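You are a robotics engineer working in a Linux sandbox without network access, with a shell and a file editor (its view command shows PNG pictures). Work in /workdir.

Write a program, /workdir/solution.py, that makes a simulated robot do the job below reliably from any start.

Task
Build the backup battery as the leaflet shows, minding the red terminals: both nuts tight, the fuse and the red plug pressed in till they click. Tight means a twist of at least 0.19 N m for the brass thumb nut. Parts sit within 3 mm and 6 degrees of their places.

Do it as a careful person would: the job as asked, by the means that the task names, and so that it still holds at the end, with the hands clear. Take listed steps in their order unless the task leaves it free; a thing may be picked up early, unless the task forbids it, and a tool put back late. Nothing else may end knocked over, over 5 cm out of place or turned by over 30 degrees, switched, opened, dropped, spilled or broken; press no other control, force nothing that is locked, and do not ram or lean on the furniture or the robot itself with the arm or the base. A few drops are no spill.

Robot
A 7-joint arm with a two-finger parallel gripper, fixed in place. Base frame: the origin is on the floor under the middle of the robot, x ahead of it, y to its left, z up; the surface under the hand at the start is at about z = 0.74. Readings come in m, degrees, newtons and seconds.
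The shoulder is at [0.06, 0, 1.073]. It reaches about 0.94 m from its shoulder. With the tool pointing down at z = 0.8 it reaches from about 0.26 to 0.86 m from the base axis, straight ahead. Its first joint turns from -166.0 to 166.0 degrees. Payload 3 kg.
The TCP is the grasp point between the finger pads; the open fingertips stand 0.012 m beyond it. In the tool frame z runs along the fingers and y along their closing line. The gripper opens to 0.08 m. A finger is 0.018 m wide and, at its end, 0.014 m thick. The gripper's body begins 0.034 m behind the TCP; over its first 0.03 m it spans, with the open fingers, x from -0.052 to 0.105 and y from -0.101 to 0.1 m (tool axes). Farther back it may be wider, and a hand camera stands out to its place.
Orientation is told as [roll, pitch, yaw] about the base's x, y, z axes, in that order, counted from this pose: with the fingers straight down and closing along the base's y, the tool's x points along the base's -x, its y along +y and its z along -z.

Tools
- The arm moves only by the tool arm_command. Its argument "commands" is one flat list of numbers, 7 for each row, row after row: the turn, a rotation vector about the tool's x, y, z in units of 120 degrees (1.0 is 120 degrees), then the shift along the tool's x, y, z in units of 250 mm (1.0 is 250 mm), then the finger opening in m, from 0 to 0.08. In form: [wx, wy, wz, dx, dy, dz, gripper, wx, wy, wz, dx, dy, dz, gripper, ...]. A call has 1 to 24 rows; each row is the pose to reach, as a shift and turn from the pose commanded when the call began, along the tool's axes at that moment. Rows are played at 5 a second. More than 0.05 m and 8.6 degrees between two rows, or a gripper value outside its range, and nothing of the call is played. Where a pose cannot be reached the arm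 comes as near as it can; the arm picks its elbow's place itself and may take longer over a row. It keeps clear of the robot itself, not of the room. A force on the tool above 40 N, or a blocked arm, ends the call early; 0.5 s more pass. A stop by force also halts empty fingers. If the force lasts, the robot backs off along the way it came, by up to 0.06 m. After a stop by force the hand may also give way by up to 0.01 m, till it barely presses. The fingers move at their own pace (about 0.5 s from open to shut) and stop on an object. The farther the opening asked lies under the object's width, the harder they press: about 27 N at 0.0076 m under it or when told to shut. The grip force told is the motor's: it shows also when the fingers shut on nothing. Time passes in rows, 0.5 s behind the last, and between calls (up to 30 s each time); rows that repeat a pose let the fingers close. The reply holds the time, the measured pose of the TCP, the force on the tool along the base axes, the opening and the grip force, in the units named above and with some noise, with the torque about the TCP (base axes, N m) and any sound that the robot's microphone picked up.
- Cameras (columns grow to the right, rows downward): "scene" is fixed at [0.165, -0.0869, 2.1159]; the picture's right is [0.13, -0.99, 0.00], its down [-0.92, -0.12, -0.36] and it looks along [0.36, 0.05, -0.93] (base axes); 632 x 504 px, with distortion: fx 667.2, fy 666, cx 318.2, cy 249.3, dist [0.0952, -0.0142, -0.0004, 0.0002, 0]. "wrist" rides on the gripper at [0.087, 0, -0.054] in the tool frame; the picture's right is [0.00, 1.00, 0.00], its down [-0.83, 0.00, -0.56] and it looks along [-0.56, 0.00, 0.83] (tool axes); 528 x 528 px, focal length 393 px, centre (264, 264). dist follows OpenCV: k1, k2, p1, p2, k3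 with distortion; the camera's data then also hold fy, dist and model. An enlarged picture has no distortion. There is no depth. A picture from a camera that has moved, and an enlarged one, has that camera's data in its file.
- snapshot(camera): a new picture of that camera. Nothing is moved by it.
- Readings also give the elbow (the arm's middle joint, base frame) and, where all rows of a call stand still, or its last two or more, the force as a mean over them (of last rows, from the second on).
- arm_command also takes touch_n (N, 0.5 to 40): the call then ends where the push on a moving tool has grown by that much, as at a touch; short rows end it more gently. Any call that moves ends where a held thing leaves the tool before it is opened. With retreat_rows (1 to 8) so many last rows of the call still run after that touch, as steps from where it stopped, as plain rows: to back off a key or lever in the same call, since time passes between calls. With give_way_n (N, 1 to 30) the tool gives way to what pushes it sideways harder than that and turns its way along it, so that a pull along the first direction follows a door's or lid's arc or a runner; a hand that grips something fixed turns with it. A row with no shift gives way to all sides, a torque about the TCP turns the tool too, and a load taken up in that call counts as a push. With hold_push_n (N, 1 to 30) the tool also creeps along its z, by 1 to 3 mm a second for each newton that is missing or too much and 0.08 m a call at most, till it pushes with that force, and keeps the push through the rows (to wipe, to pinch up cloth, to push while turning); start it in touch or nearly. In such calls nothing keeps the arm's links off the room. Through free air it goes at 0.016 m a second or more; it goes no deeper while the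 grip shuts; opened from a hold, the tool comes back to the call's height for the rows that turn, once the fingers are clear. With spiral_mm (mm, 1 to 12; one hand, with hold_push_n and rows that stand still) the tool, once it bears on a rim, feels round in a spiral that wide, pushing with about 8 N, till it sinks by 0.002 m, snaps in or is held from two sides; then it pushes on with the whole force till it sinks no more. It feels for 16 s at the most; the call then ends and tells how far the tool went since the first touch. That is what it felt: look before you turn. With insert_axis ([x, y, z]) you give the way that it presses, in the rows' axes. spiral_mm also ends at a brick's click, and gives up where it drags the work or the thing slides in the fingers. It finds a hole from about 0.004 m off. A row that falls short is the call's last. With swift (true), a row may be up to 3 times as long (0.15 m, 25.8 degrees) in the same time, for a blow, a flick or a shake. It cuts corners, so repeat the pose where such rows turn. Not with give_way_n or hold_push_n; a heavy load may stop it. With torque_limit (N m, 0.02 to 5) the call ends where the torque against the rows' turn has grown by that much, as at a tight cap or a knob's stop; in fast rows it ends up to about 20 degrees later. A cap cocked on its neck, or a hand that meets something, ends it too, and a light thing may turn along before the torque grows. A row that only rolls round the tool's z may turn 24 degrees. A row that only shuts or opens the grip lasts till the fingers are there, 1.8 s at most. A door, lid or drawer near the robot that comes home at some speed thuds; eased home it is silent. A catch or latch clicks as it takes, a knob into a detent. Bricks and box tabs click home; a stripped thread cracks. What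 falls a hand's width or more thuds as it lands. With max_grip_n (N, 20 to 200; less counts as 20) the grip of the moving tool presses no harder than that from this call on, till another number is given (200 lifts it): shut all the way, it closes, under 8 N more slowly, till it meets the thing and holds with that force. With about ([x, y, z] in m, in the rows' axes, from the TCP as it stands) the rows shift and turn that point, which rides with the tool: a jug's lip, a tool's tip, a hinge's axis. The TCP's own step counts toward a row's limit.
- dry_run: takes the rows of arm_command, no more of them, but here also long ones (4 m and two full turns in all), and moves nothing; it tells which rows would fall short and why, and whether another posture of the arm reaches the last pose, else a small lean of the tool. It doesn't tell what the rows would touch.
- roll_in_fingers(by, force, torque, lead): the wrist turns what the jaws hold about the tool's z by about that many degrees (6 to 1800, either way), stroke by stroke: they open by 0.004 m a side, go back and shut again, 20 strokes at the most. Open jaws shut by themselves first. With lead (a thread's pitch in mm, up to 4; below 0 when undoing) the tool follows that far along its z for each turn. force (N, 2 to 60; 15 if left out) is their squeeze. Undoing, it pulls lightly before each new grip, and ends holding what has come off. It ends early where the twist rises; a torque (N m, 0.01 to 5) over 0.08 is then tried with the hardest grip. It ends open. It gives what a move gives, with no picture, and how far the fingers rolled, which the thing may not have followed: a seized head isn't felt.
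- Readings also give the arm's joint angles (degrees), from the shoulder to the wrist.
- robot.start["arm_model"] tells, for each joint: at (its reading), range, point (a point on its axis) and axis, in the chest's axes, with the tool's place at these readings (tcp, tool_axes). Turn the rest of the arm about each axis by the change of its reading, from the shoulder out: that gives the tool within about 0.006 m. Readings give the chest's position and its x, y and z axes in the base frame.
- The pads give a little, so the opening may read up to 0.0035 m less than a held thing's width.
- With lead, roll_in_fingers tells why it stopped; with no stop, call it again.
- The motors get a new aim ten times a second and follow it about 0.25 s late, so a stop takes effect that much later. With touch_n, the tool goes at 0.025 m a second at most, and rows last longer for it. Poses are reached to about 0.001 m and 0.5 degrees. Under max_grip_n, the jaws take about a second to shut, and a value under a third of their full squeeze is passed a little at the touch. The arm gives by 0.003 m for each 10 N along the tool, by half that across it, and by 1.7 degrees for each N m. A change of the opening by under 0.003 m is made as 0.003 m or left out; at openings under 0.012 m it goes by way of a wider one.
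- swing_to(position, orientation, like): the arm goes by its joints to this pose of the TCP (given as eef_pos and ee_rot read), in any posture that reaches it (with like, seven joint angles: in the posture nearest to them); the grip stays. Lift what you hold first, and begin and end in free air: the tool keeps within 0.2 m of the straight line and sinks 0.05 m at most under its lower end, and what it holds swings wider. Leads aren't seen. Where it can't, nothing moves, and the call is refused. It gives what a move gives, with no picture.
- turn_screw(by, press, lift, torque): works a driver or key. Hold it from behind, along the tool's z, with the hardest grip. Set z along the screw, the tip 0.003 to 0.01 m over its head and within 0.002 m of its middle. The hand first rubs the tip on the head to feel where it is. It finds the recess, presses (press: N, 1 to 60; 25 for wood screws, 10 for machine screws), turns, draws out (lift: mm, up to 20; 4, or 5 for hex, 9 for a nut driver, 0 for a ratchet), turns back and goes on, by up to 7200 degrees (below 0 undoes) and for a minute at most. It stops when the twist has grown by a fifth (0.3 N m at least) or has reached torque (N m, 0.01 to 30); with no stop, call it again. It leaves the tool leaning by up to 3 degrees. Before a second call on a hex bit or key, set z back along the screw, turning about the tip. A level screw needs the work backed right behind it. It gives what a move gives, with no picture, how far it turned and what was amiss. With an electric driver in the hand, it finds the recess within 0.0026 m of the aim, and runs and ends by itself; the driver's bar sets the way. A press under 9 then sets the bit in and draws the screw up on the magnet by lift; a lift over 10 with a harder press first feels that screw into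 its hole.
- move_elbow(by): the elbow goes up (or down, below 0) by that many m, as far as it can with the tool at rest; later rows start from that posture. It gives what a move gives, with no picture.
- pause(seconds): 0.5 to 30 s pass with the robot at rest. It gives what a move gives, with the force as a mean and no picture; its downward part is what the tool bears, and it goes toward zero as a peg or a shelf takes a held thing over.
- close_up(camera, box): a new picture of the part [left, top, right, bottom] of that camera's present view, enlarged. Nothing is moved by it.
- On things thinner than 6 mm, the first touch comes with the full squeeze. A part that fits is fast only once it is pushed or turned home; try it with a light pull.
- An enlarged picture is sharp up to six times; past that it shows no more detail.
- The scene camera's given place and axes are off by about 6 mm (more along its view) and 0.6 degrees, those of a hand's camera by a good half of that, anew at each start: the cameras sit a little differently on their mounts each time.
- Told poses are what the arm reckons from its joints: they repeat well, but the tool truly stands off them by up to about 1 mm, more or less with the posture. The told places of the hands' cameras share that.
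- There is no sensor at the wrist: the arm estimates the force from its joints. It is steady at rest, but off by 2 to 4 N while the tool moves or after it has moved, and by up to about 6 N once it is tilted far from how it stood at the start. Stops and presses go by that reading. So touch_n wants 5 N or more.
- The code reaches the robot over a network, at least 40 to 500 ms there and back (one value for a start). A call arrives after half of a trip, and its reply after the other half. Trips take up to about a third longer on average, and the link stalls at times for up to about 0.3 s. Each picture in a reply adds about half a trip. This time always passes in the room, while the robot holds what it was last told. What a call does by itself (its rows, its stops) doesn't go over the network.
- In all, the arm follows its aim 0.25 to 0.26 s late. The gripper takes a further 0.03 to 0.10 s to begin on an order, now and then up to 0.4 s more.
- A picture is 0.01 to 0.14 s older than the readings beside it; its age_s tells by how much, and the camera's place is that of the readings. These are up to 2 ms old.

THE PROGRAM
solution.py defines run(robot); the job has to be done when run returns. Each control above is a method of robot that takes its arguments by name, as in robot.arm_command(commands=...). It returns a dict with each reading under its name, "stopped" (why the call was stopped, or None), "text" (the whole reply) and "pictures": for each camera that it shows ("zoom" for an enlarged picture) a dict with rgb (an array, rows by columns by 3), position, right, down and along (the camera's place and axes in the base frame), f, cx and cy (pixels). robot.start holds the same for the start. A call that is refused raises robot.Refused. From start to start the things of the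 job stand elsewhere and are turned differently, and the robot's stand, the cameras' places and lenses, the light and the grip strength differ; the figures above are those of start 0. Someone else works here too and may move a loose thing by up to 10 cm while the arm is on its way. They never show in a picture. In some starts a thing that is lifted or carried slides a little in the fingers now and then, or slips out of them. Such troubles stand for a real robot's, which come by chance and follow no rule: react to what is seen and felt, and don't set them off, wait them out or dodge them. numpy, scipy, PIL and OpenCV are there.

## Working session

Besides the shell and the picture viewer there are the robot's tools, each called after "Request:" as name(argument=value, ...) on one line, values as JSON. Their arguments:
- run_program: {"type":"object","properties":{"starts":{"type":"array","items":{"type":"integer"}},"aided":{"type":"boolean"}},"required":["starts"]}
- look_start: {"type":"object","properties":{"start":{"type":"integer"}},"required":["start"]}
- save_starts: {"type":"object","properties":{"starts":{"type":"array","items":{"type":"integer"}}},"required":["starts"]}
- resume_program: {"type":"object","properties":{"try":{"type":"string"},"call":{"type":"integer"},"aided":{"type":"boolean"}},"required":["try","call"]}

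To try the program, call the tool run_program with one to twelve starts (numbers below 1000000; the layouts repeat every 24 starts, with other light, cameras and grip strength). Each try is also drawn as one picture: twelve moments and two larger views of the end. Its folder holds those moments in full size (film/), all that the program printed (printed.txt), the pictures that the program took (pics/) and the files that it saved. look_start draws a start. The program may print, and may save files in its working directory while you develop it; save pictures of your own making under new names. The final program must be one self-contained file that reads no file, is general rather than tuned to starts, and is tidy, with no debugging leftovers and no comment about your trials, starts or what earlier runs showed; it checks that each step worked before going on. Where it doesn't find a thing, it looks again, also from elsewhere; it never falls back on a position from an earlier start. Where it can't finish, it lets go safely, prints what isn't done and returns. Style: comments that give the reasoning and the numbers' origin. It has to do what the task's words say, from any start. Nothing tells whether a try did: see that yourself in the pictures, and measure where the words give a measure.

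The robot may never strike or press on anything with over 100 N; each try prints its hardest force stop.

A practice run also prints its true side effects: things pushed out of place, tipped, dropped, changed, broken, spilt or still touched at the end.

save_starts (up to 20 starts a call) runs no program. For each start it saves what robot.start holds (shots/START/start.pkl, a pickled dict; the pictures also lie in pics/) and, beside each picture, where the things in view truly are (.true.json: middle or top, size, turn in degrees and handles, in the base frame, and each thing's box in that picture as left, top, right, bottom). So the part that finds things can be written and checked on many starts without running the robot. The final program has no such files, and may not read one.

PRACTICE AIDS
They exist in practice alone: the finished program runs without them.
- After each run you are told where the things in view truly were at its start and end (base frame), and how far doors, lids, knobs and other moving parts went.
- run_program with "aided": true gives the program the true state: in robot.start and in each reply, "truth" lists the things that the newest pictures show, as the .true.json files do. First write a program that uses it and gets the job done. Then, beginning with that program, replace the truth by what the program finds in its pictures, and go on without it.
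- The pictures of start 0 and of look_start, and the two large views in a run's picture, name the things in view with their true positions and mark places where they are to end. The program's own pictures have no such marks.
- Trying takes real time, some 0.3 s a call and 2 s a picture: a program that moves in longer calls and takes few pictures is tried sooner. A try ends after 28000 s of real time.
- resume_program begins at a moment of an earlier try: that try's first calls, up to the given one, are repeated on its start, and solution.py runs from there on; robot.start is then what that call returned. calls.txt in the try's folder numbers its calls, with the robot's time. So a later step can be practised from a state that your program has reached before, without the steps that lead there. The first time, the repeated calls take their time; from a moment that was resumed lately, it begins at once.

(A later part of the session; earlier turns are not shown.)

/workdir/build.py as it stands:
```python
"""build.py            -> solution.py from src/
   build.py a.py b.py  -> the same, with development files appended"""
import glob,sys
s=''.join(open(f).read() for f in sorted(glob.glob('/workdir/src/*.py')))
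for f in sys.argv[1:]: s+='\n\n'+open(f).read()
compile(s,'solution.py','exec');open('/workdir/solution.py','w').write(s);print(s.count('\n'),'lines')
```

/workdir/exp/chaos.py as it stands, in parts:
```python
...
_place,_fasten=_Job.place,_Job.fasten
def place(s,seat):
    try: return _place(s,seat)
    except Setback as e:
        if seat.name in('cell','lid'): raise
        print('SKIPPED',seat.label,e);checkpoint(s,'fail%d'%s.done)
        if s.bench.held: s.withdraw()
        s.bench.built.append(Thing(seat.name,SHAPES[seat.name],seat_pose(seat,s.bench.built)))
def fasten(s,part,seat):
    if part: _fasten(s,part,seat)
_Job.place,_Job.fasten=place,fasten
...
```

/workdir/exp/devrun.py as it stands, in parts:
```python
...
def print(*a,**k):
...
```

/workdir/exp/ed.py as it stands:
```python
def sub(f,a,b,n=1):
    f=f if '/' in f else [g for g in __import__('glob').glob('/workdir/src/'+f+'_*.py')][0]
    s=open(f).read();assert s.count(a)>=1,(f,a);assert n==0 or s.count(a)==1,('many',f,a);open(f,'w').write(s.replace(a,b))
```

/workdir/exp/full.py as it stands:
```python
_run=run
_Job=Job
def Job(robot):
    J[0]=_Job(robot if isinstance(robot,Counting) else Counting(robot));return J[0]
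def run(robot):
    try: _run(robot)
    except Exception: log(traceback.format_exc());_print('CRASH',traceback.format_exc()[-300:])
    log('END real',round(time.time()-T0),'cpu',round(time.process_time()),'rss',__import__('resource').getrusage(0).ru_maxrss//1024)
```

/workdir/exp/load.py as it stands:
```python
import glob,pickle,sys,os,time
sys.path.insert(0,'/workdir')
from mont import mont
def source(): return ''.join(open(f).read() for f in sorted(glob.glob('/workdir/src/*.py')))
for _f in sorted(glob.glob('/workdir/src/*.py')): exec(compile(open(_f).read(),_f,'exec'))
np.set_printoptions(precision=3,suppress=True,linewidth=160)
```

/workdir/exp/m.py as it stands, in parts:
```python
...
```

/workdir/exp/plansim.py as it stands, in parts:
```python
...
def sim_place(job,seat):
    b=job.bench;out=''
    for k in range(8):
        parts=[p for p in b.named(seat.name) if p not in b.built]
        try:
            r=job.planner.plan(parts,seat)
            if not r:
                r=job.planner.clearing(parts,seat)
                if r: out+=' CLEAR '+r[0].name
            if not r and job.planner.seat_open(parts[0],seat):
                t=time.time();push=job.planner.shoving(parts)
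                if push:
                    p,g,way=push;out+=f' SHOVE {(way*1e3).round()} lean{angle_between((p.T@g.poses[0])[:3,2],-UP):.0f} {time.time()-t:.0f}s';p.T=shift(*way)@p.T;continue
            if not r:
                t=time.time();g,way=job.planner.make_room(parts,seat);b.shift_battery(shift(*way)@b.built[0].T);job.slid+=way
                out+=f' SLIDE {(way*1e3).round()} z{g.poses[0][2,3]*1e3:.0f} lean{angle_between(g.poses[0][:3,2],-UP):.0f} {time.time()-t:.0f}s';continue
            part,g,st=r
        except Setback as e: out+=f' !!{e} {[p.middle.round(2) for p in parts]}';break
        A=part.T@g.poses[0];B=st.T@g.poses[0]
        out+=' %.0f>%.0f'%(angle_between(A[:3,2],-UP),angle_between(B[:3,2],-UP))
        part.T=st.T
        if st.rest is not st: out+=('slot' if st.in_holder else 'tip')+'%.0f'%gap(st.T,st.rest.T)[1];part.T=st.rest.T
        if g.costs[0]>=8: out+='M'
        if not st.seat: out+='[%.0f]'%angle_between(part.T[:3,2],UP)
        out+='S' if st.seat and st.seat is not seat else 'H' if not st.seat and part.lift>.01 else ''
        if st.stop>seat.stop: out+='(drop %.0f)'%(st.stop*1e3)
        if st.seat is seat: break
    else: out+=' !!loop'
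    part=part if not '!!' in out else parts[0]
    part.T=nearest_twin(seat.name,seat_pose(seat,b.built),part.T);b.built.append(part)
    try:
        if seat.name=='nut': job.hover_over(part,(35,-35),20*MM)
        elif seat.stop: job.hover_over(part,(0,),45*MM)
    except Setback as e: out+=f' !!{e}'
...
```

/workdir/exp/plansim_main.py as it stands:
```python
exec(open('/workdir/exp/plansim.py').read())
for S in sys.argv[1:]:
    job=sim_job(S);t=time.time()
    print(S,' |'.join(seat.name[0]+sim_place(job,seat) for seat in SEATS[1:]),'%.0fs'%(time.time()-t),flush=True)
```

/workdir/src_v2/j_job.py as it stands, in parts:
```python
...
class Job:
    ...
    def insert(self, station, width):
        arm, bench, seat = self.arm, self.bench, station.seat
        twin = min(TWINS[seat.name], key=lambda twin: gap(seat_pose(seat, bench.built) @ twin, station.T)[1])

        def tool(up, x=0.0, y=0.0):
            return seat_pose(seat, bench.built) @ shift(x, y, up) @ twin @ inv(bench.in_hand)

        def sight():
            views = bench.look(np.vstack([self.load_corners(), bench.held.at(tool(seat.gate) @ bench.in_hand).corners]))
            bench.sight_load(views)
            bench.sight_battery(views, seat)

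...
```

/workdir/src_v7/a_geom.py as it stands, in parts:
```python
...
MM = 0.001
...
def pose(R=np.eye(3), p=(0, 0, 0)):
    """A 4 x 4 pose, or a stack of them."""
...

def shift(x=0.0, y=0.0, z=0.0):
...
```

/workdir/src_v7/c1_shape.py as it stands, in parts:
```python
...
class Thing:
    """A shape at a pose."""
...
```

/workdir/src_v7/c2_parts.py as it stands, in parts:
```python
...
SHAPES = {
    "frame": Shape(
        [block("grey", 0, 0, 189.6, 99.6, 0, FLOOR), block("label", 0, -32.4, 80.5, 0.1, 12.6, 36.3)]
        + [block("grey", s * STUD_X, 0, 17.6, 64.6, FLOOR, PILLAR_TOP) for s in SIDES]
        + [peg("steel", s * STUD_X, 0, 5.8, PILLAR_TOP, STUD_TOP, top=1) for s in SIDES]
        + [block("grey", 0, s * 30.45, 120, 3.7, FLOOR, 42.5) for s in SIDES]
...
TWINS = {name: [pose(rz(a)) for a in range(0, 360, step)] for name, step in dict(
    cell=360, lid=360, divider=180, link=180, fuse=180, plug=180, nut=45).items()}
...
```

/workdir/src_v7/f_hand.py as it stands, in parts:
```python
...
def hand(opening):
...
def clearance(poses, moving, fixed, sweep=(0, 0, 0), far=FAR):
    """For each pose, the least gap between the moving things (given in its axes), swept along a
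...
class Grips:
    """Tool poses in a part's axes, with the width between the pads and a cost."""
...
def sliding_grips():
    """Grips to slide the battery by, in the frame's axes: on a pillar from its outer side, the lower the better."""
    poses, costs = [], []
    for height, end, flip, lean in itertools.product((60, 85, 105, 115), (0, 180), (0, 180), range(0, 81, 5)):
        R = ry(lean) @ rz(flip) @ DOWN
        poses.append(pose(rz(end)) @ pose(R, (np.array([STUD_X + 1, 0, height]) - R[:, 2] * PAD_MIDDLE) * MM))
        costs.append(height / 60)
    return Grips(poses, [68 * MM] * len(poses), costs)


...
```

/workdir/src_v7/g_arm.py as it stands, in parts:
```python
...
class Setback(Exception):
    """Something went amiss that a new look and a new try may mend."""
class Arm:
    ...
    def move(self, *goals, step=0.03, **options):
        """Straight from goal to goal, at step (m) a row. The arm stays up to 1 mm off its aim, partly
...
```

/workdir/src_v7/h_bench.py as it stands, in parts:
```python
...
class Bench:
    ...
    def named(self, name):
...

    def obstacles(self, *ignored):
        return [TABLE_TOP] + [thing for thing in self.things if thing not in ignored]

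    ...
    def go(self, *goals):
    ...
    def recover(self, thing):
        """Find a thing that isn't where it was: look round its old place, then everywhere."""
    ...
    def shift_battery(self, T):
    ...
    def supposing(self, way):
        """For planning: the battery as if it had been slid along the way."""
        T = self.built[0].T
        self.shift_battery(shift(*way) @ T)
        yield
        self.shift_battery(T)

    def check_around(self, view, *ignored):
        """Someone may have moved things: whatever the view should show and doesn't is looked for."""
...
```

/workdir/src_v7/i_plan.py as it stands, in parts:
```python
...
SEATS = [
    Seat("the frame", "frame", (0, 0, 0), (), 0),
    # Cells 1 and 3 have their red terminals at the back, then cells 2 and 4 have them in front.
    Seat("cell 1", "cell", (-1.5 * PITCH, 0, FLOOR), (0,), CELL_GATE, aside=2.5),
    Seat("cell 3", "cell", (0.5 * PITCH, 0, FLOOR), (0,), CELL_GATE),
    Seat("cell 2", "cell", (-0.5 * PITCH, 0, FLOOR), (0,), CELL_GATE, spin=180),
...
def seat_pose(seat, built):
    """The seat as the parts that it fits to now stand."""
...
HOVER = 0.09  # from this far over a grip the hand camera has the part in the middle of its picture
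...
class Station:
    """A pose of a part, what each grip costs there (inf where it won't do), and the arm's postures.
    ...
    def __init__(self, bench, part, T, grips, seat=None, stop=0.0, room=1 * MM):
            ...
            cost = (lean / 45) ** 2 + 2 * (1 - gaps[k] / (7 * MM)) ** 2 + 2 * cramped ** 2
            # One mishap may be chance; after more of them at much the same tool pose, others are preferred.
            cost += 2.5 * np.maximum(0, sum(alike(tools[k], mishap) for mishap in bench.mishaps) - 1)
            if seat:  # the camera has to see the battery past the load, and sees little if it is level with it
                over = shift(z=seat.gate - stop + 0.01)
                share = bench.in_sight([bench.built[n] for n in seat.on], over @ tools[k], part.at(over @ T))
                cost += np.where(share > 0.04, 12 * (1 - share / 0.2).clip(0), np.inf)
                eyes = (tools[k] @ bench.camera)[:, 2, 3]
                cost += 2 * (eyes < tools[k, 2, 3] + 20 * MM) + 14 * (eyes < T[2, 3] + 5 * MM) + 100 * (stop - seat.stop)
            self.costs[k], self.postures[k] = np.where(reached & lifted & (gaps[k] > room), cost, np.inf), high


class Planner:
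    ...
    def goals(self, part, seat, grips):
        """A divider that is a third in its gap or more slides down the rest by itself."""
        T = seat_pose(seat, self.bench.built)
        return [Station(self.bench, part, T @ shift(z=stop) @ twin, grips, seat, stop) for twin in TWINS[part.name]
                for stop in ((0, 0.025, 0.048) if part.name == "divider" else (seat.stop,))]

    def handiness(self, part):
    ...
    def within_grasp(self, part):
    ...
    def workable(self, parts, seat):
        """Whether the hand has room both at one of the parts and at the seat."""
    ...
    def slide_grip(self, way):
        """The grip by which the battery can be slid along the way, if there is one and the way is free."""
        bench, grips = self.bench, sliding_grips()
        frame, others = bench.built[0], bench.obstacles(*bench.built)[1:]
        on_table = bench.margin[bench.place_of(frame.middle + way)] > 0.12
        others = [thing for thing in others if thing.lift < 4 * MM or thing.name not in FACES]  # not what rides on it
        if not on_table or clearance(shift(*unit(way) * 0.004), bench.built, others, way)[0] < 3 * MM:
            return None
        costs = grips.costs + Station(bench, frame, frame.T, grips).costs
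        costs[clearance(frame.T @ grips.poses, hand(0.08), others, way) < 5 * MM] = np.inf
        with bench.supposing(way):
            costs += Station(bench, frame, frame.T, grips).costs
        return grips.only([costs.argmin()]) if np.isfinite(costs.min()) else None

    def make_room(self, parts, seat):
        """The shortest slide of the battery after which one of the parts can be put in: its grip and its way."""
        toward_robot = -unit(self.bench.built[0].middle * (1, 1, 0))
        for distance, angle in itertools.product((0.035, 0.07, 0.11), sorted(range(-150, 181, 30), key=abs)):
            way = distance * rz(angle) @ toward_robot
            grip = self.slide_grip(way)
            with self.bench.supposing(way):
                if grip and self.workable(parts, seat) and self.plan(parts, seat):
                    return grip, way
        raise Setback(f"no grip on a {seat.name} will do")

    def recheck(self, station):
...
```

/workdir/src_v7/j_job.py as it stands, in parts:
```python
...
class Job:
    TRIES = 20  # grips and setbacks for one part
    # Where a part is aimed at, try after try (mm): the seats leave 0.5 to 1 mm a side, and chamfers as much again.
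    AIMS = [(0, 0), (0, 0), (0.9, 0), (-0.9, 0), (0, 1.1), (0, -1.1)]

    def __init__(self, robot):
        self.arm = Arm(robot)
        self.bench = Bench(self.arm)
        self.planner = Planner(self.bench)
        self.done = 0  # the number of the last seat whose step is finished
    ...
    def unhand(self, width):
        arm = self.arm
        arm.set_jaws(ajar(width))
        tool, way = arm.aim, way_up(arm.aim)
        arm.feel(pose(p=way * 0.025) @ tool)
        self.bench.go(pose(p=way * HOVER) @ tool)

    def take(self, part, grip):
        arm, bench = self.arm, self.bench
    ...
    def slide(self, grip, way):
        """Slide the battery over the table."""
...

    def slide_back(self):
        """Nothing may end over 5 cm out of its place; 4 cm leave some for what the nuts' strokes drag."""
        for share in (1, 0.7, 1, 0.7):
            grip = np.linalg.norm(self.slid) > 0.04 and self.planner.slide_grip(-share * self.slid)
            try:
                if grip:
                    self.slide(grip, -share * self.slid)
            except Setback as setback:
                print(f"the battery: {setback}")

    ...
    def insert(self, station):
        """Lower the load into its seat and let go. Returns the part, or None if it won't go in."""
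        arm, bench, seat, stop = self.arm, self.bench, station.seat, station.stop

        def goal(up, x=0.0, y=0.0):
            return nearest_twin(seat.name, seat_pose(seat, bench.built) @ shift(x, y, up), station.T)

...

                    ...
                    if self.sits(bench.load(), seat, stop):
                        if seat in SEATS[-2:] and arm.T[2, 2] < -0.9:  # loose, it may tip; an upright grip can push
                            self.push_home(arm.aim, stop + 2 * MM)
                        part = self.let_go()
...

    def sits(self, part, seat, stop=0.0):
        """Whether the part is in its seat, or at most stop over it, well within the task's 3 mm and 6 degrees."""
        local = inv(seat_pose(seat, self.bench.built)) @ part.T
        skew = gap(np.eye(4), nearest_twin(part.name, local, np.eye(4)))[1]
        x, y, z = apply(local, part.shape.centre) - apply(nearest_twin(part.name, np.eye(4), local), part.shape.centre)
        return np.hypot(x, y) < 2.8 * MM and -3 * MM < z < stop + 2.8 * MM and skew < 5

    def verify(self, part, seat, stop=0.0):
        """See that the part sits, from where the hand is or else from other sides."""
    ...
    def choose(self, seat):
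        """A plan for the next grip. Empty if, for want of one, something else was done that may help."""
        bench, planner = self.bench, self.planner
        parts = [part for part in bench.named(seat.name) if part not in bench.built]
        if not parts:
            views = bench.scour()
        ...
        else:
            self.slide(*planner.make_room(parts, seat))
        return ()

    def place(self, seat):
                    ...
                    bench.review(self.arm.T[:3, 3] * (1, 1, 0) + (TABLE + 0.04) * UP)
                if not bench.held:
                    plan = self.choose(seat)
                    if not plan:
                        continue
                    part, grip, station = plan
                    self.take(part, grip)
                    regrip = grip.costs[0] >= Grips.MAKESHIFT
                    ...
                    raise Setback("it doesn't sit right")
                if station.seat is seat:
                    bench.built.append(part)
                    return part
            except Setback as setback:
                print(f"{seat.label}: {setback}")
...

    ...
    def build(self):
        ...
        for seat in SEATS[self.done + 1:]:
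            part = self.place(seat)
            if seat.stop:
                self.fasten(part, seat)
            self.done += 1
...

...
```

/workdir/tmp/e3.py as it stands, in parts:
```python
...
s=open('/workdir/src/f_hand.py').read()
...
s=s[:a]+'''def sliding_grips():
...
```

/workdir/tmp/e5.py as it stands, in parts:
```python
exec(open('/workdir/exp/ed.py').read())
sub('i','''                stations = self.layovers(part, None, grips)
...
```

```bash
cd /workdir
grep -B4 -A3 "PRINT" runs/034_start76/log.txt | cut -c1-220 | grep -v "load 0\.[4-9]\|battery 0\.[4-9]" | head -50; grep -B6 -A3 "PRINT the left nut" runs/034_start75/log.txt | cut -c1-200
```

```text
[ 114  176.3] VERIFY cell 3 True 0.53 0.73
[ 114  176.3] checkpoint 2 real 195
[ 114  176.3] plan cell 2 at [0.32 0.53 0.79] w 56.0 tcp [-0.61  0.   81.77] lean 6>6 seat cost 0.2 1.2s
[ 118  184.6]    ! arm_command None F [-0.6, -1.5, 0.3] g 0.07 None ['out of reach, approached as far as the arm can: row 6 (row 6: joint 1 at its end (1 is at the shoulder); short by 0.007 m and 0.0 degrees)']
[ 118  187.5] PRINT cell 2: the arm fell short
[ 118  187.5] plan cell 2 at [0.32 0.53 0.79] w 56.0 tcp [-0.61  0.   81.77] lean 6>6 seat cost 0.2 0.5s
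[ 124  196.1]   inspect [0.68 0.47] [-0.61 -0.34  0.  ]mm [ 0.   -0.    0.25]deg lift 0.0 tilt 0
--
[ 197  294.6] VERIFY cell 4 True 0.53 0.67
[ 197  294.6] checkpoint 4 real 299
[ 197  294.6] plan the left divider at [0.39 0.74 0.8 ] w 16.0 tcp [ 0.29  0.   92.78] lean 6>6 seat cost 0.0 1.9s
[ 203  305.8]   inspect [0.53 0.35] [ 0.98  0.39 20.47]mm [-0.03  1.62 -0.28]deg lift 26.4 tilt 2
[ 203  305.8] PRINT the left divider: the divider lies otherwise than it seemed
[ 203  305.8] plan the left divider at [0.42 0.72 0.8 ] w 16.0 tcp [ 0.29  0.   92.78] lean 6>6 seat cost 0.0 1.8s
[ 207  311.1]   inspect [0.79 0.41] [-0.91  0.21 -0.  ]mm [-0.   -0.   -0.21]deg lift 6.0 tilt 0
--
[ 239  350.1] VERIFY the left divider True 0.58 0.91
[ 239  350.1] checkpoint 5 real 355
[ 239  350.1] plan the middle divider at [0.35 0.76 0.8 ] w 16.0 tcp [ 0.58  0.   92.74] lean 12>12 seat cost 0.0 1.6s
[ 244  360.4]   inspect [0.9  0.65] [-0.07  0.71 -0.23]mm [ 0.12 -1.77 -0.24]deg lift 5.7 tilt 2
[ 244  360.4] PRINT the middle divider: the divider lies otherwise than it seemed
[ 244  360.4] plan the middle divider at [0.39 0.74 0.82] w 16.0 tcp [ 0.58  0.   92.74] lean 14>12 seat cost 0.0 1.3s
[ 248  365.7]   recover divider [0.39 0.74 0.79] shows (np.float64(0.36360613078876247), np.float64(2.3911478227502374))
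[ 257  379.0]   found [0.39 0.74 0.8 ] [0.87 0.5 ] lift 6.1 tilt 2
[ 257  379.0] PRINT the middle divider: the divider can't be made out from there
[ 257  379.0] plan the middle divider at [0.39 0.74 0.8 ] w 16.0 tcp [-0.29  0.   92.78] lean 8>6 seat cost 0.0 1.4s
[ 262  385.1]   inspect [0.91 0.42] [-0.28  0.2   0.95]mm [0.1  0.12 0.11]deg lift 7.1 tilt 1
--
[ 863 1253.2]   battery 0.29 [-0.67  0.78  2.  ]mm [-0.13  0.05  0.06]deg
[ 863 1253.2] VERIFY the fuse False 0.18 0.88
[ 863 1253.2]   recover fuse [0.47 0.57 0.91] shows (np.float64(0.8827736181451347), np.float64(1.1525453998007404))
[ 872 1267.2]   found [0.48 0.56 0.9 ] [0.7  0.47] lift 149.7 tilt 107
[ 872 1267.2] PRINT the fuse: it doesn't sit right
[ 872 1267.2] plan the fuse at [0.48 0.56 0.9 ] w 29.0 tcp [-7.62  0.   17.6 ] lean 13>19 table [0.19 0.48 0.77] tilt 139>90 cost 0.6 15.1s
[ 877 1288.5]   inspect [0.8  0.56] [ 4.07 -0.49  0.61]mm [ -0.87 -16.71  -1.11]deg lift 154.1 tilt 90
[ 885 1298.8]    ! arm_command stopped in row 2: the force on the tool changed by as much as was asked; the commanded pose now lies on the ro F [2.0, 1.4, 0.6] g 0.0284 None []
--
[1012 1463.2]    ! arm_command None F [-5.1, -5.1, 19.6] g 0.0 snap ['heard: snap']
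[1017 1467.6]   battery 0.35 [-0.96 -0.19  0.1 ]mm [ 0.   -0.26  0.08]deg
[1017 1467.6]   sits [0.74 0.3  0.96]mm [ 0.61 -0.99  0.01]deg
[1017 1467.6] VERIFY the plug True 0.60 1.00
[1018 1470.6] PRINT The battery is built.
[1018 1470.6] END real 1558 cpu 172 rss 483
[ 467  585.9]   sits [-0.27 -0.72  0.63]mm [ 0.85 -0.03  0.07]deg
[ 467  585.9] VERIFY the lid True 0.64 0.35
[ 467  585.9] checkpoint 11 real 589
[ 467  585.9] plan the left nut at [0.7  0.13 0.75] w 25.0 tcp [ 0.    2.36 15.3 ] lean 8>24 seat cost 0.2 0.6s
[ 472  591.2]   recover nut [0.7  0.13 0.75] shows (np.float64(-0.05029470026870674), np.float64(2.17357035972934))
[ 482  605.1]   found [0.7  0.13 0.75] [0.7  0.67] lift -0.0 tilt 0
[ 482  605.1] PRINT the left nut: the nut isn't where it was
[ 482  605.1] plan the left nut at [0.7  0.13 0.75] w 25.0 tcp [ 0.   0.  18.8] lean 0>0 seat cost 0.6 0.7s
[ 487  611.0]   inspect [0.7  0.71] [-0.04  0.13  0.  ]mm [-0.  0. -0.]deg lift -0.0 tilt 0
[ 497  622.8]   load 0.76 [-0.48 -0.28  0.23]mm [ 0.19  0.29 -0.01]deg g 0.0239 42.7
```

```bash
cd /workdir && sed -n '/checkpoint 13 /,/checkpoint 14 /p' runs/034_start76/log.txt | cut -c1-170 | grep -v "load 0\.[4-9]" | head -40; ls runs/034_start76 | grep "v08[5-7]"; python3 exp/m.py 034_start76 0863_ver 0872_found 0877_insp
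```

```text
[ 799 1183.2] checkpoint 13 real 1247
[ 799 1183.2] plan the fuse at [0.81 0.22 0.74] w 29.0 tcp [12.16  0.   22.87] lean 18>72 seat cost 1.3 0.1s
[ 805 1191.2]   inspect [0.83 0.67] [ 0.   -0.12 -1.8 ]mm [1.59 0.   0.  ]deg lift 0.0 tilt 90
[ 820 1211.6]   battery 0.44 [-0.1  -0.37 -0.44]mm [-0.1   0.07 -0.68]deg
[ 823 1214.7]   battery 0.54 [-0.14 -0.18 -0.4 ]mm [ 0.01  0.01 -0.15]deg
[ 831 1221.6]   battery 0.54 [-0.05  0.12  0.33]mm [ 0.03 -0.02  0.03]deg
[ 838 1227.8]    ! arm_command stopped in row 1: the force on the tool changed by as much as was asked; the commanded pose now lies on the ro F [-1.4, 0.0, 0.5] g 0.0282 
[ 841 1229.7]   battery 0.54 [-0.4   0.28 -0.49]mm [ 0.01  0.07 -0.04]deg
[ 855 1242.8]   battery 0.48 [0.61 0.22 0.07]mm [ 0.04 -0.04  0.06]deg
[ 859 1247.7]   battery 0.49 [ 1.   -0.07  0.2 ]mm [-0.06 -0.13  0.01]deg
[ 863 1253.2]   battery 0.29 [-0.67  0.78  2.  ]mm [-0.13  0.05  0.06]deg
[ 863 1253.2] VERIFY the fuse False 0.18 0.88
[ 863 1253.2]   recover fuse [0.47 0.57 0.91] shows (np.float64(0.8827736181451347), np.float64(1.1525453998007404))
[ 872 1267.2]   found [0.48 0.56 0.9 ] [0.7  0.47] lift 149.7 tilt 107
[ 872 1267.2] PRINT the fuse: it doesn't sit right
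[ 872 1267.2] plan the fuse at [0.48 0.56 0.9 ] w 29.0 tcp [-7.62  0.   17.6 ] lean 13>19 table [0.19 0.48 0.77] tilt 139>90 cost 0.6 15.1s
[ 877 1288.5]   inspect [0.8  0.56] [ 4.07 -0.49  0.61]mm [ -0.87 -16.71  -1.11]deg lift 154.1 tilt 90
[ 885 1298.8]    ! arm_command stopped in row 2: the force on the tool changed by as much as was asked; the commanded pose now lies on the ro F [2.0, 1.4, 0.6] g 0.0284 N
[ 897 1315.3]   recover fuse [0.2  0.48 0.75] shows (np.float64(0.0), np.float64(0.0))
[ 907 1329.1]   found [0.2  0.48 0.74] [0.71 0.54] lift -0.0 tilt 90
[ 907 1329.1] plan the fuse at [0.2  0.48 0.74] w 29.0 tcp [12.06  0.   23.14] lean 24>66 seat cost 1.4 0.1s
[ 912 1339.3]   inspect [0.31 0.47] [ 0.    0.15 -0.32]mm [-0.09 -0.   -0.  ]deg lift 0.0 tilt 90
[ 927 1360.2]   battery 0.52 [-1.02 -0.8  -2.63]mm [0.21 0.12 0.67]deg
[ 930 1363.8]   battery 0.60 [-0.01 -0.24 -0.18]mm [-0.04  0.02  0.05]deg
[ 940 1373.5]   battery 0.54 [ 0.34  0.15 -0.24]mm [ 0.04 -0.02 -0.04]deg
[ 940 1373.5]   sits [-0.35  0.56  8.57]mm [ 0.09  0.25 -0.11]deg
[ 940 1373.5] VERIFY the fuse True 0.61 0.97
[ 956 1391.2]    ! arm_command None F [-2.4, -1.2, 13.3] g 0.0 snap ['heard: snap']
[ 961 1395.8]   battery 0.61 [-0.44 -0.1   0.3 ]mm [-0.04  0.17  0.13]deg
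[ 961 1395.8]   SITS NOT [1.06 0.79 3.02]mm [ 0.51  1.   -0.26]deg
[ 965 1401.2]   battery 0.38 [2.52 0.41 0.39]mm [ 0.1  -0.66 -0.23]deg
[ 965 1401.2]   sits [ 0.   -0.66  1.88]mm [-0.33 -0.07 -0.08]deg
[ 965 1401.2] VERIFY the fuse True 0.55 0.98
[ 965 1401.2] checkpoint 14 real 1490
v0850_load.jpg
v0855_bat.jpg
v0859_bat.jpg
v0863_bat.jpg
v0863_lost.jpg
v0863_ver.jpg
v0872_found.jpg
v0877_insp.jpg
```

View /workdir/tmp/m.png

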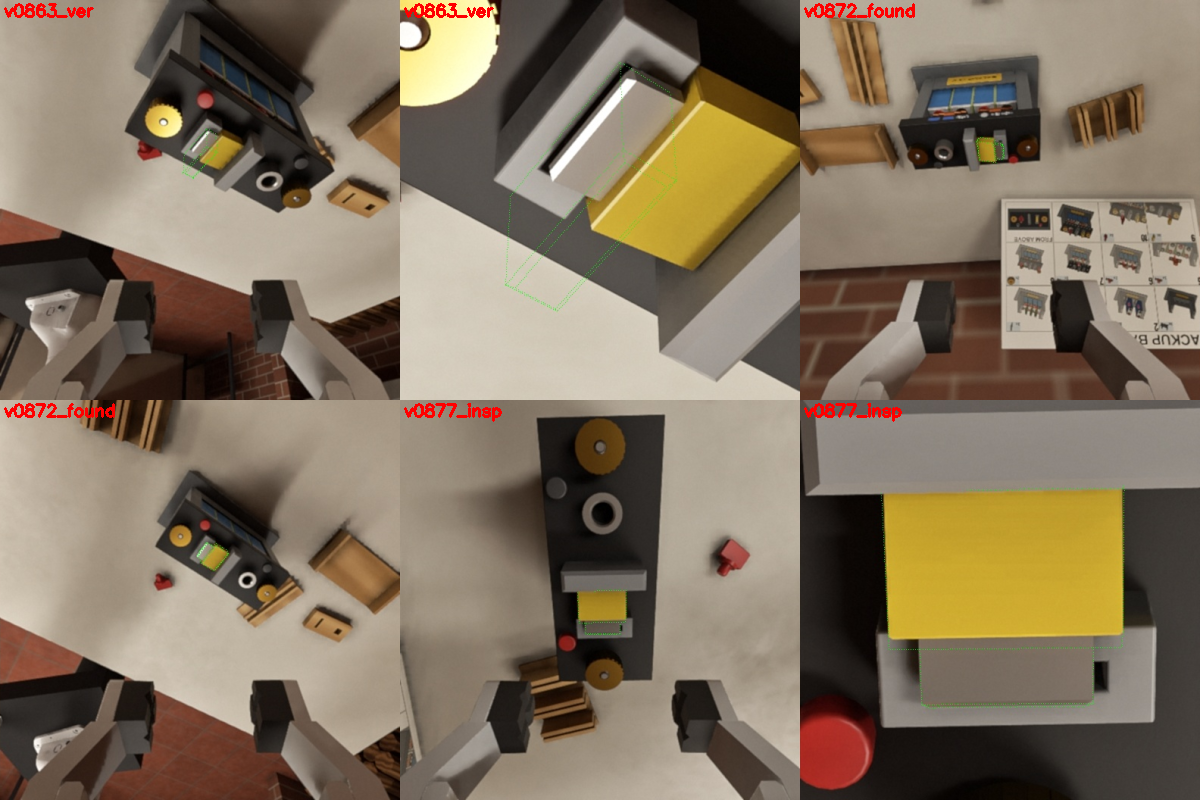

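```bash
cd /workdir && for p in fuse plug "left nut" "right nut" lid; do echo $p; grep -h -B1 "VERIFY the $p True" runs/03[24]_start*/log.txt | grep sits | sed 's/.*sits \[\([^]]*\)\]mm.*/\1/' | awk '{printf "%s ",$3} END{print ""}'; done
cat > tmp/e6.py <<'E'
exec(open('/workdir/exp/ed.py').read())
# fuse: pushed home in the grip wherever the hand has room for that
sub('i','''        """A divider that is a third in its gap or more slides down the rest by itself."""
        T = seat_pose(seat, self.bench.built)
        return [Station(self.bench, part, T @ shift(z=stop) @ twin, grips, seat, stop) for twin in TWINS[part.name]
                for stop in ((0, 0.025, 0.048) if part.name == "divider" else (seat.stop,))]
''','''        """The stations where the part may be let go. A divider that is a third in its gap or more slides down
        the rest by itself. The fuse stands shakily till it is home, so the grip had better take it all the way."""
        T = seat_pose(seat, self.bench.built)
        stops = {"divider": (0, 0.025, 0.048), "fuse": (0, seat.stop)}.get(part.name, (seat.stop,))
        return [Station(self.bench, part, T @ shift(z=stop) @ twin, grips, seat, stop)
                for twin in TWINS[part.name] for stop in stops]
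''')
sub('i','''                cost += 2 * (eyes < tools[k, 2, 3] + 20 * MM) + 14 * (eyes < T[2, 3] + 5 * MM) + 100 * (stop - seat.stop)
''','''                cost += 2 * (eyes < tools[k, 2, 3] + 20 * MM) + 14 * (eyes < T[2, 3] + 5 * MM)
                cost += stop * {"divider": 100, "fuse": 800}.get(part.name, 0)
''')
sub('j','''        arm, bench, seat, stop = self.arm, self.bench, station.seat, station.stop
''','''        arm, bench, seat = self.arm, self.bench, station.seat
        stop = max(station.stop, seat.stop)
''')
sub('j','''                        if seat in SEATS[-2:] and arm.T[2, 2] < -0.9:  # loose, it may tip; an upright grip can push
''','''                        if station.stop < stop or seat is SEATS[-1] and arm.T[2, 2] < -0.9:
''')
sub('j','''        self.bench.go(pose(p=way * HOVER) @ tool)

    def take''','''        arm.move(pose(p=way * HOVER) @ tool)  # as far as the arm reaches

    def take''')
sub('j','TRIES = 20','TRIES = 30')
sub('j','''                if not bench.held:
                    plan = self.choose(seat)
''','''                if not bench.held:
                    for part in bench.loose(seat.name):  # one that has turned out to be in stays in
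                        if self.sits(part, seat, seat.stop) and self.verify(part, seat, seat.stop):
                            return part
                    plan = self.choose(seat)
''')
sub('j','''                if station.seat is seat:
                    bench.built.append(part)
                    return part
''','''                if station.seat is seat:
                    return part
''')
sub('j','''        parts = [part for part in bench.named(seat.name) if part not in bench.built]
''','''        parts = bench.loose(seat.name)
''')
sub('h','''    def obstacles(self''','''    def loose(self, *names):
        return [thing for thing in self.things if thing.name in names and thing not in self.built]

    def obstacles(self''')
sub('j','''            part = self.place(seat)
            if seat.stop:
''','''            if seat.name == "lid":
                self.look_ahead()
            part = self.place(seat)
            self.bench.built.append(part)
            if seat.stop:
''')
sub('j','''    def slide_back(self):
''','''    def look_ahead(self):
        """With its lid on, the battery is harder to slide: so now is the time, if it bars the way to a later part."""
        planner, later = self.planner, self.bench.loose("nut", "fuse", "plug")
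        try:
            for part in later:
                if not planner.within_grasp(part):
                    self.bench.recover(part)
            if not all(map(planner.within_grasp, later)):
                self.slide(*planner.make_room(lambda: all(map(planner.within_grasp, later)), (0.035,)))
        except Setback as setback:
            print(f"the battery: {setback}")

    def slide_back(self):
''')
sub('i','''    def make_room(self, parts, seat):
        """The shortest slide of the battery after which one of the parts can be put in: its grip and its way."""
''','''    def make_room(self, enough, distances=(0.035, 0.07, 0.11)):
        """The shortest slide of the battery after which enough() holds: its grip and its way."""
''')
sub('i','itertools.product((0.035, 0.07, 0.11), sorted','itertools.product(distances, sorted')
sub('i','''                if grip and self.workable(parts, seat) and self.plan(parts, seat):
                    return grip, way
        raise Setback(f"no grip on a {seat.name} will do")
''','''                if grip and enough():
                    return grip, way
        raise Setback("the hand has no room")
''')
sub('j','''self.slide(*planner.make_room(parts, seat))''','''self.slide(*planner.make_room(lambda: planner.workable(parts, seat) and planner.plan(parts, seat)))''')
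sub('i','''        costs[clearance(frame.T @ grips.poses, hand(0.08), others, way) < 5 * MM] = np.inf
''','''        costs[clearance(frame.T @ grips.poses, hand(0.08), others, way) < 5 * MM] = np.inf
        costs[clearance(frame.T @ grips.poses, hand(0.065), bench.built[1:]) < 1 * MM] = np.inf
''')
sub('f','''    return Grips(poses, [68 * MM] * len(poses), costs)''','''    return Grips(poses, [74 * MM] * len(poses), costs)  # wider than the pillar, so that the open jaws pass the lid''')
sub('h','''        yield
        self.shift_battery(T)
''','''        try:
            yield
        finally:
            self.shift_battery(T)
''')
sub('/workdir/exp/plansim.py','job.planner.make_room(parts,seat)','job.planner.make_room(lambda:job.planner.workable(parts,seat) and job.planner.plan(parts,seat))')
sub('/workdir/exp/plansim.py','''    for k in range(8):
''','''    if seat.name=='lid':
        later=b.loose('nut','fuse','plug');P=job.planner
        if not all(map(P.within_grasp,later)):
            try: g,way=P.make_room(lambda:all(map(P.within_grasp,later)),(0.035,));b.shift_battery(shift(*way)@b.built[0].T);job.slid+=way;out+=f' AHEAD {(way*1e3).round()}'
            except Setback: out+=' noahead'
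    for k in range(8):
''')
sub('/workdir/exp/plansim.py','''        if st.stop>seat.stop:''','''        if st.seat and seat.name=='fuse' and st.stop: out+='(loose)'
        if st.stop>seat.stop:''')
sub('/workdir/exp/chaos.py','''        s.bench.built.append(Thing(seat.name,SHAPES[seat.name],seat_pose(seat,s.bench.built)))
def fasten(s,part,seat):
    if part: _fasten(s,part,seat)''','''        return Thing(seat.name,SHAPES[seat.name],seat_pose(seat,s.bench.built))
def fasten(s,part,seat):
    if part in s.bench.things: _fasten(s,part,seat)''')
E
python3 tmp/e6.py; export OMP_NUM_THREADS=1; (timeout 560 python3 exp/plansim_main.py 25 26 27 28 29 30 > tmp/o1.txt 2>&1 & timeout 560 python3 exp/plansim_main.py 0 31 32 33 34 35 > tmp/o2.txt 2>&1; wait); cat tmp/o1.txt tmp/o2.txt
```

```text
fuse
7.77 2.02 8.8 2.18 8.55 2.26 9.23 1.83 2.62 2.74 7.09 2.27 2.7 2.55 8.57 1.88 7.04 1.78 8.45 2.05 1.48 1.5 
plug
1.47 0.17 1.59 1.4 1.47 1.18 0.51 1.46 1.16 0.91 0.71 0.99 0.19 1.75 1.04 1.39 0.96 -0.48 -0.23 1.65 0.37 0.29 0.05 
left nut
6.61 2.11 7.26 1.6 7.1 0.79 6.63 -0.02 6.06 0.09 6.89 0.89 8.06 1.44 7.92 2.37 7.12 2.28 6.63 0.84 6.59 2.24 7.78 2.46 
right nut
7.43 0.62 6.39 0.65 5.92 0.97 6.77 1.46 7.64 1.84 7.94 2.33 6.37 0.73 6.81 1.32 7.88 2.68 7.59 0.65 8.09 1.43 
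lid
-0.15 0.02 0.11 -0.72 -0.84 0.27 0.29 0.63 0.51 -0.15 -0.4 0.64 
25 c 18>18 |c 6>6 |c 6>6 |c 12>12[0] 18>18 |d 0>0 |d 18>18 |d 36>36(drop 25) |l 11>12 |l 12>12 |l 12>12 |l 4>0 |n 0>0 |n 0>0 |f 30>60slot0[0] 0>0 |p 30>70slot8[0] 6>6 35s
26 c 18>18 |c 6>6 |c 6>6 |c 18>18 |d 0>0 |d 0>0 |d 0>0 |l 12>12 |l 12>12 |l 12>12 |l 16>12 |n 0>0 |n 0>0 |f 12>78 |p 24>68slot16[0] 6>6 22s
27 c 18>18 |c 6>6 |c 12>12 |c 18>18 |d 0>0 |d 0>0 |d 0>0 |l 12>12 |l 12>12 |l 12>12[0] 12>12 |l AHEAD [-28. -21.   0.] 2>0 |n 0>0 |n SHOVE [-38.  14.   0.] lean26 7s 18>18 |f 6>6[90] 12>78 |p 30>78 31s
28 c 18>18 |c 6>6 |c 18>18 |c 18>18 |d 0>0 |d 6>6 |d 18>18 |l 12>12 |l 12>12 |l 18>18 |l 16>12 |n 0>0 |n 15>15M[0] 0>0 |f 12>78 |p 30>78 34s
29 c 18>18 |c 6>6 |c 6>6 |c 0>0[0] 18>18 |d 0>0 |d 0>0 |d 0>0 |l 12>12 |l 12>12 |l 12>12 |l 8>36 |n 0>0 |n 3>6 |f 12>78 |p 0>0[108] 30>78 37s
30 c 18>18 |c 6>6 |c 6>6 |c 18>18 |d 0>0 |d 0>0 |d 0>0 |l 12>12 |l 12>12 |l 10>6[0] 12>12 |l 16>12 |n 0>0 |n 0>0 |f 18>18[90]H 66>24 |p 0>0[108] 30>78S(drop 4) 6>6 61s
Traceback (most recent call last):
  File "/workdir/exp/plansim_main.py", line 4, in <module>
    print(S,' |'.join(seat.name[0]+sim_place(job,seat) for seat in SEATS[1:]),'%.0fs'%(time.time()-t),flush=True)
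            ~~~~~~~~~^^^^^^^^^^^^^^^^^^^^^^^^^^^^^^^^^^^^^^^^^^^^^^^^^^^^^^^^
  File "/workdir/exp/plansim_main.py", line 4, in <genexpr>
    print(S,' |'.join(seat.name[0]+sim_place(job,seat) for seat in SEATS[1:]),'%.0fs'%(time.time()-t),flush=True)
                                   ~~~~~~~~~^^^^^^^^^^
  File "<string>", line 21, in sim_place
IndexError: list index out of range
```

```bash
cd /workdir
cat > tmp/e7.py <<'E'
exec(open('/workdir/exp/ed.py').read())
sub('j','''        """Whether the part is in its seat, or at most stop over it, well within the task's 3 mm and 6 degrees."""
''','''        """Whether the part is in its seat, or at most stop over it, within the task's 3 mm and 6 degrees. The small
        parts on the lid are seen up to 2.5 mm too high; a nut or a fuse that isn't fast stands 6 mm higher still."""
''')
sub('j','''        return np.hypot(x, y) < 2.8 * MM and -3 * MM < z < stop + 2.8 * MM and skew < 5''','''        return np.hypot(x, y) < 2.8 * MM and -3 * MM < z < stop + (4.2 if seat.stop else 2.8) * MM and skew < 5''')
E
python3 tmp/e7.py; export OMP_NUM_THREADS=1; (timeout 560 python3 exp/plansim_main.py 31 32 33 > tmp/o1.txt 2>&1 & timeout 560 python3 exp/plansim_main.py 34 35 > tmp/o2.txt 2>&1; wait); cat tmp/o1.txt tmp/o2.txt
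```

```text
31 c 18>18 |c 6>6 |c 6>6 |c 18>18 |d 0>0 |d 0>0 |d 0>0 |l 12>12 |l 12>12 |l 11>12[90] 54>36[0] 12>12 |l 10>18 |n 0>0 |n 2>0 |f 15>15M[90]H 12>78 |p 18>18[108] 30>78 51s
32 c 18>18 |c 6>6 |c 6>6 |c 18>18 |d 0>0 |d 0>0 |d 0>0 |l 12>12 |l 12>12 |l 6>6 |l noahead 32>36[28] 16>12 |n 4>0 |n 23>30 |f 15>15M[90]H 66>24 |p 30>70slot8[0] 6>6 47s
33 c 18>18 |c 6>6 |c 6>6 |c 18>18 |d 0>0 |d 6>6 |d 30>30 |l 12>12 |l 12>12 |l 12>12 |l 7>6 |n 0>0 |n 6>6 |f 0>0[90]H 12>78 |p 0>0[108] 30>78 30s
34 c 18>18 |c 6>6 |c 24>24[0] 6>6 |c 12>12[0] 18>18 |d 0>0 |d 0>0 |d 0>0 |l 12>12 |l 12>12 |l SLIDE [-11. -33.   0.] z107 lean35 3s 24>24 |l 20>30 |n 0>0 |n 0>0 |f 12>78 |p 30>78 27s
35 c 18>18 |c 6>6 |c 6>6 |c 18>18 |d 0>0 |d 0>0 |d 0>0 |l 12>12 |l 12>12 |l 13>12 |l 36>38[28] 16>12 |n 0>0 |n 3>0 |f 12>78 |p 30>78 12s
```

```bash
cd /workdir && python3 build.py exp/devrun.py exp/hooks.py exp/full.py
```

```text
2615 lines
```

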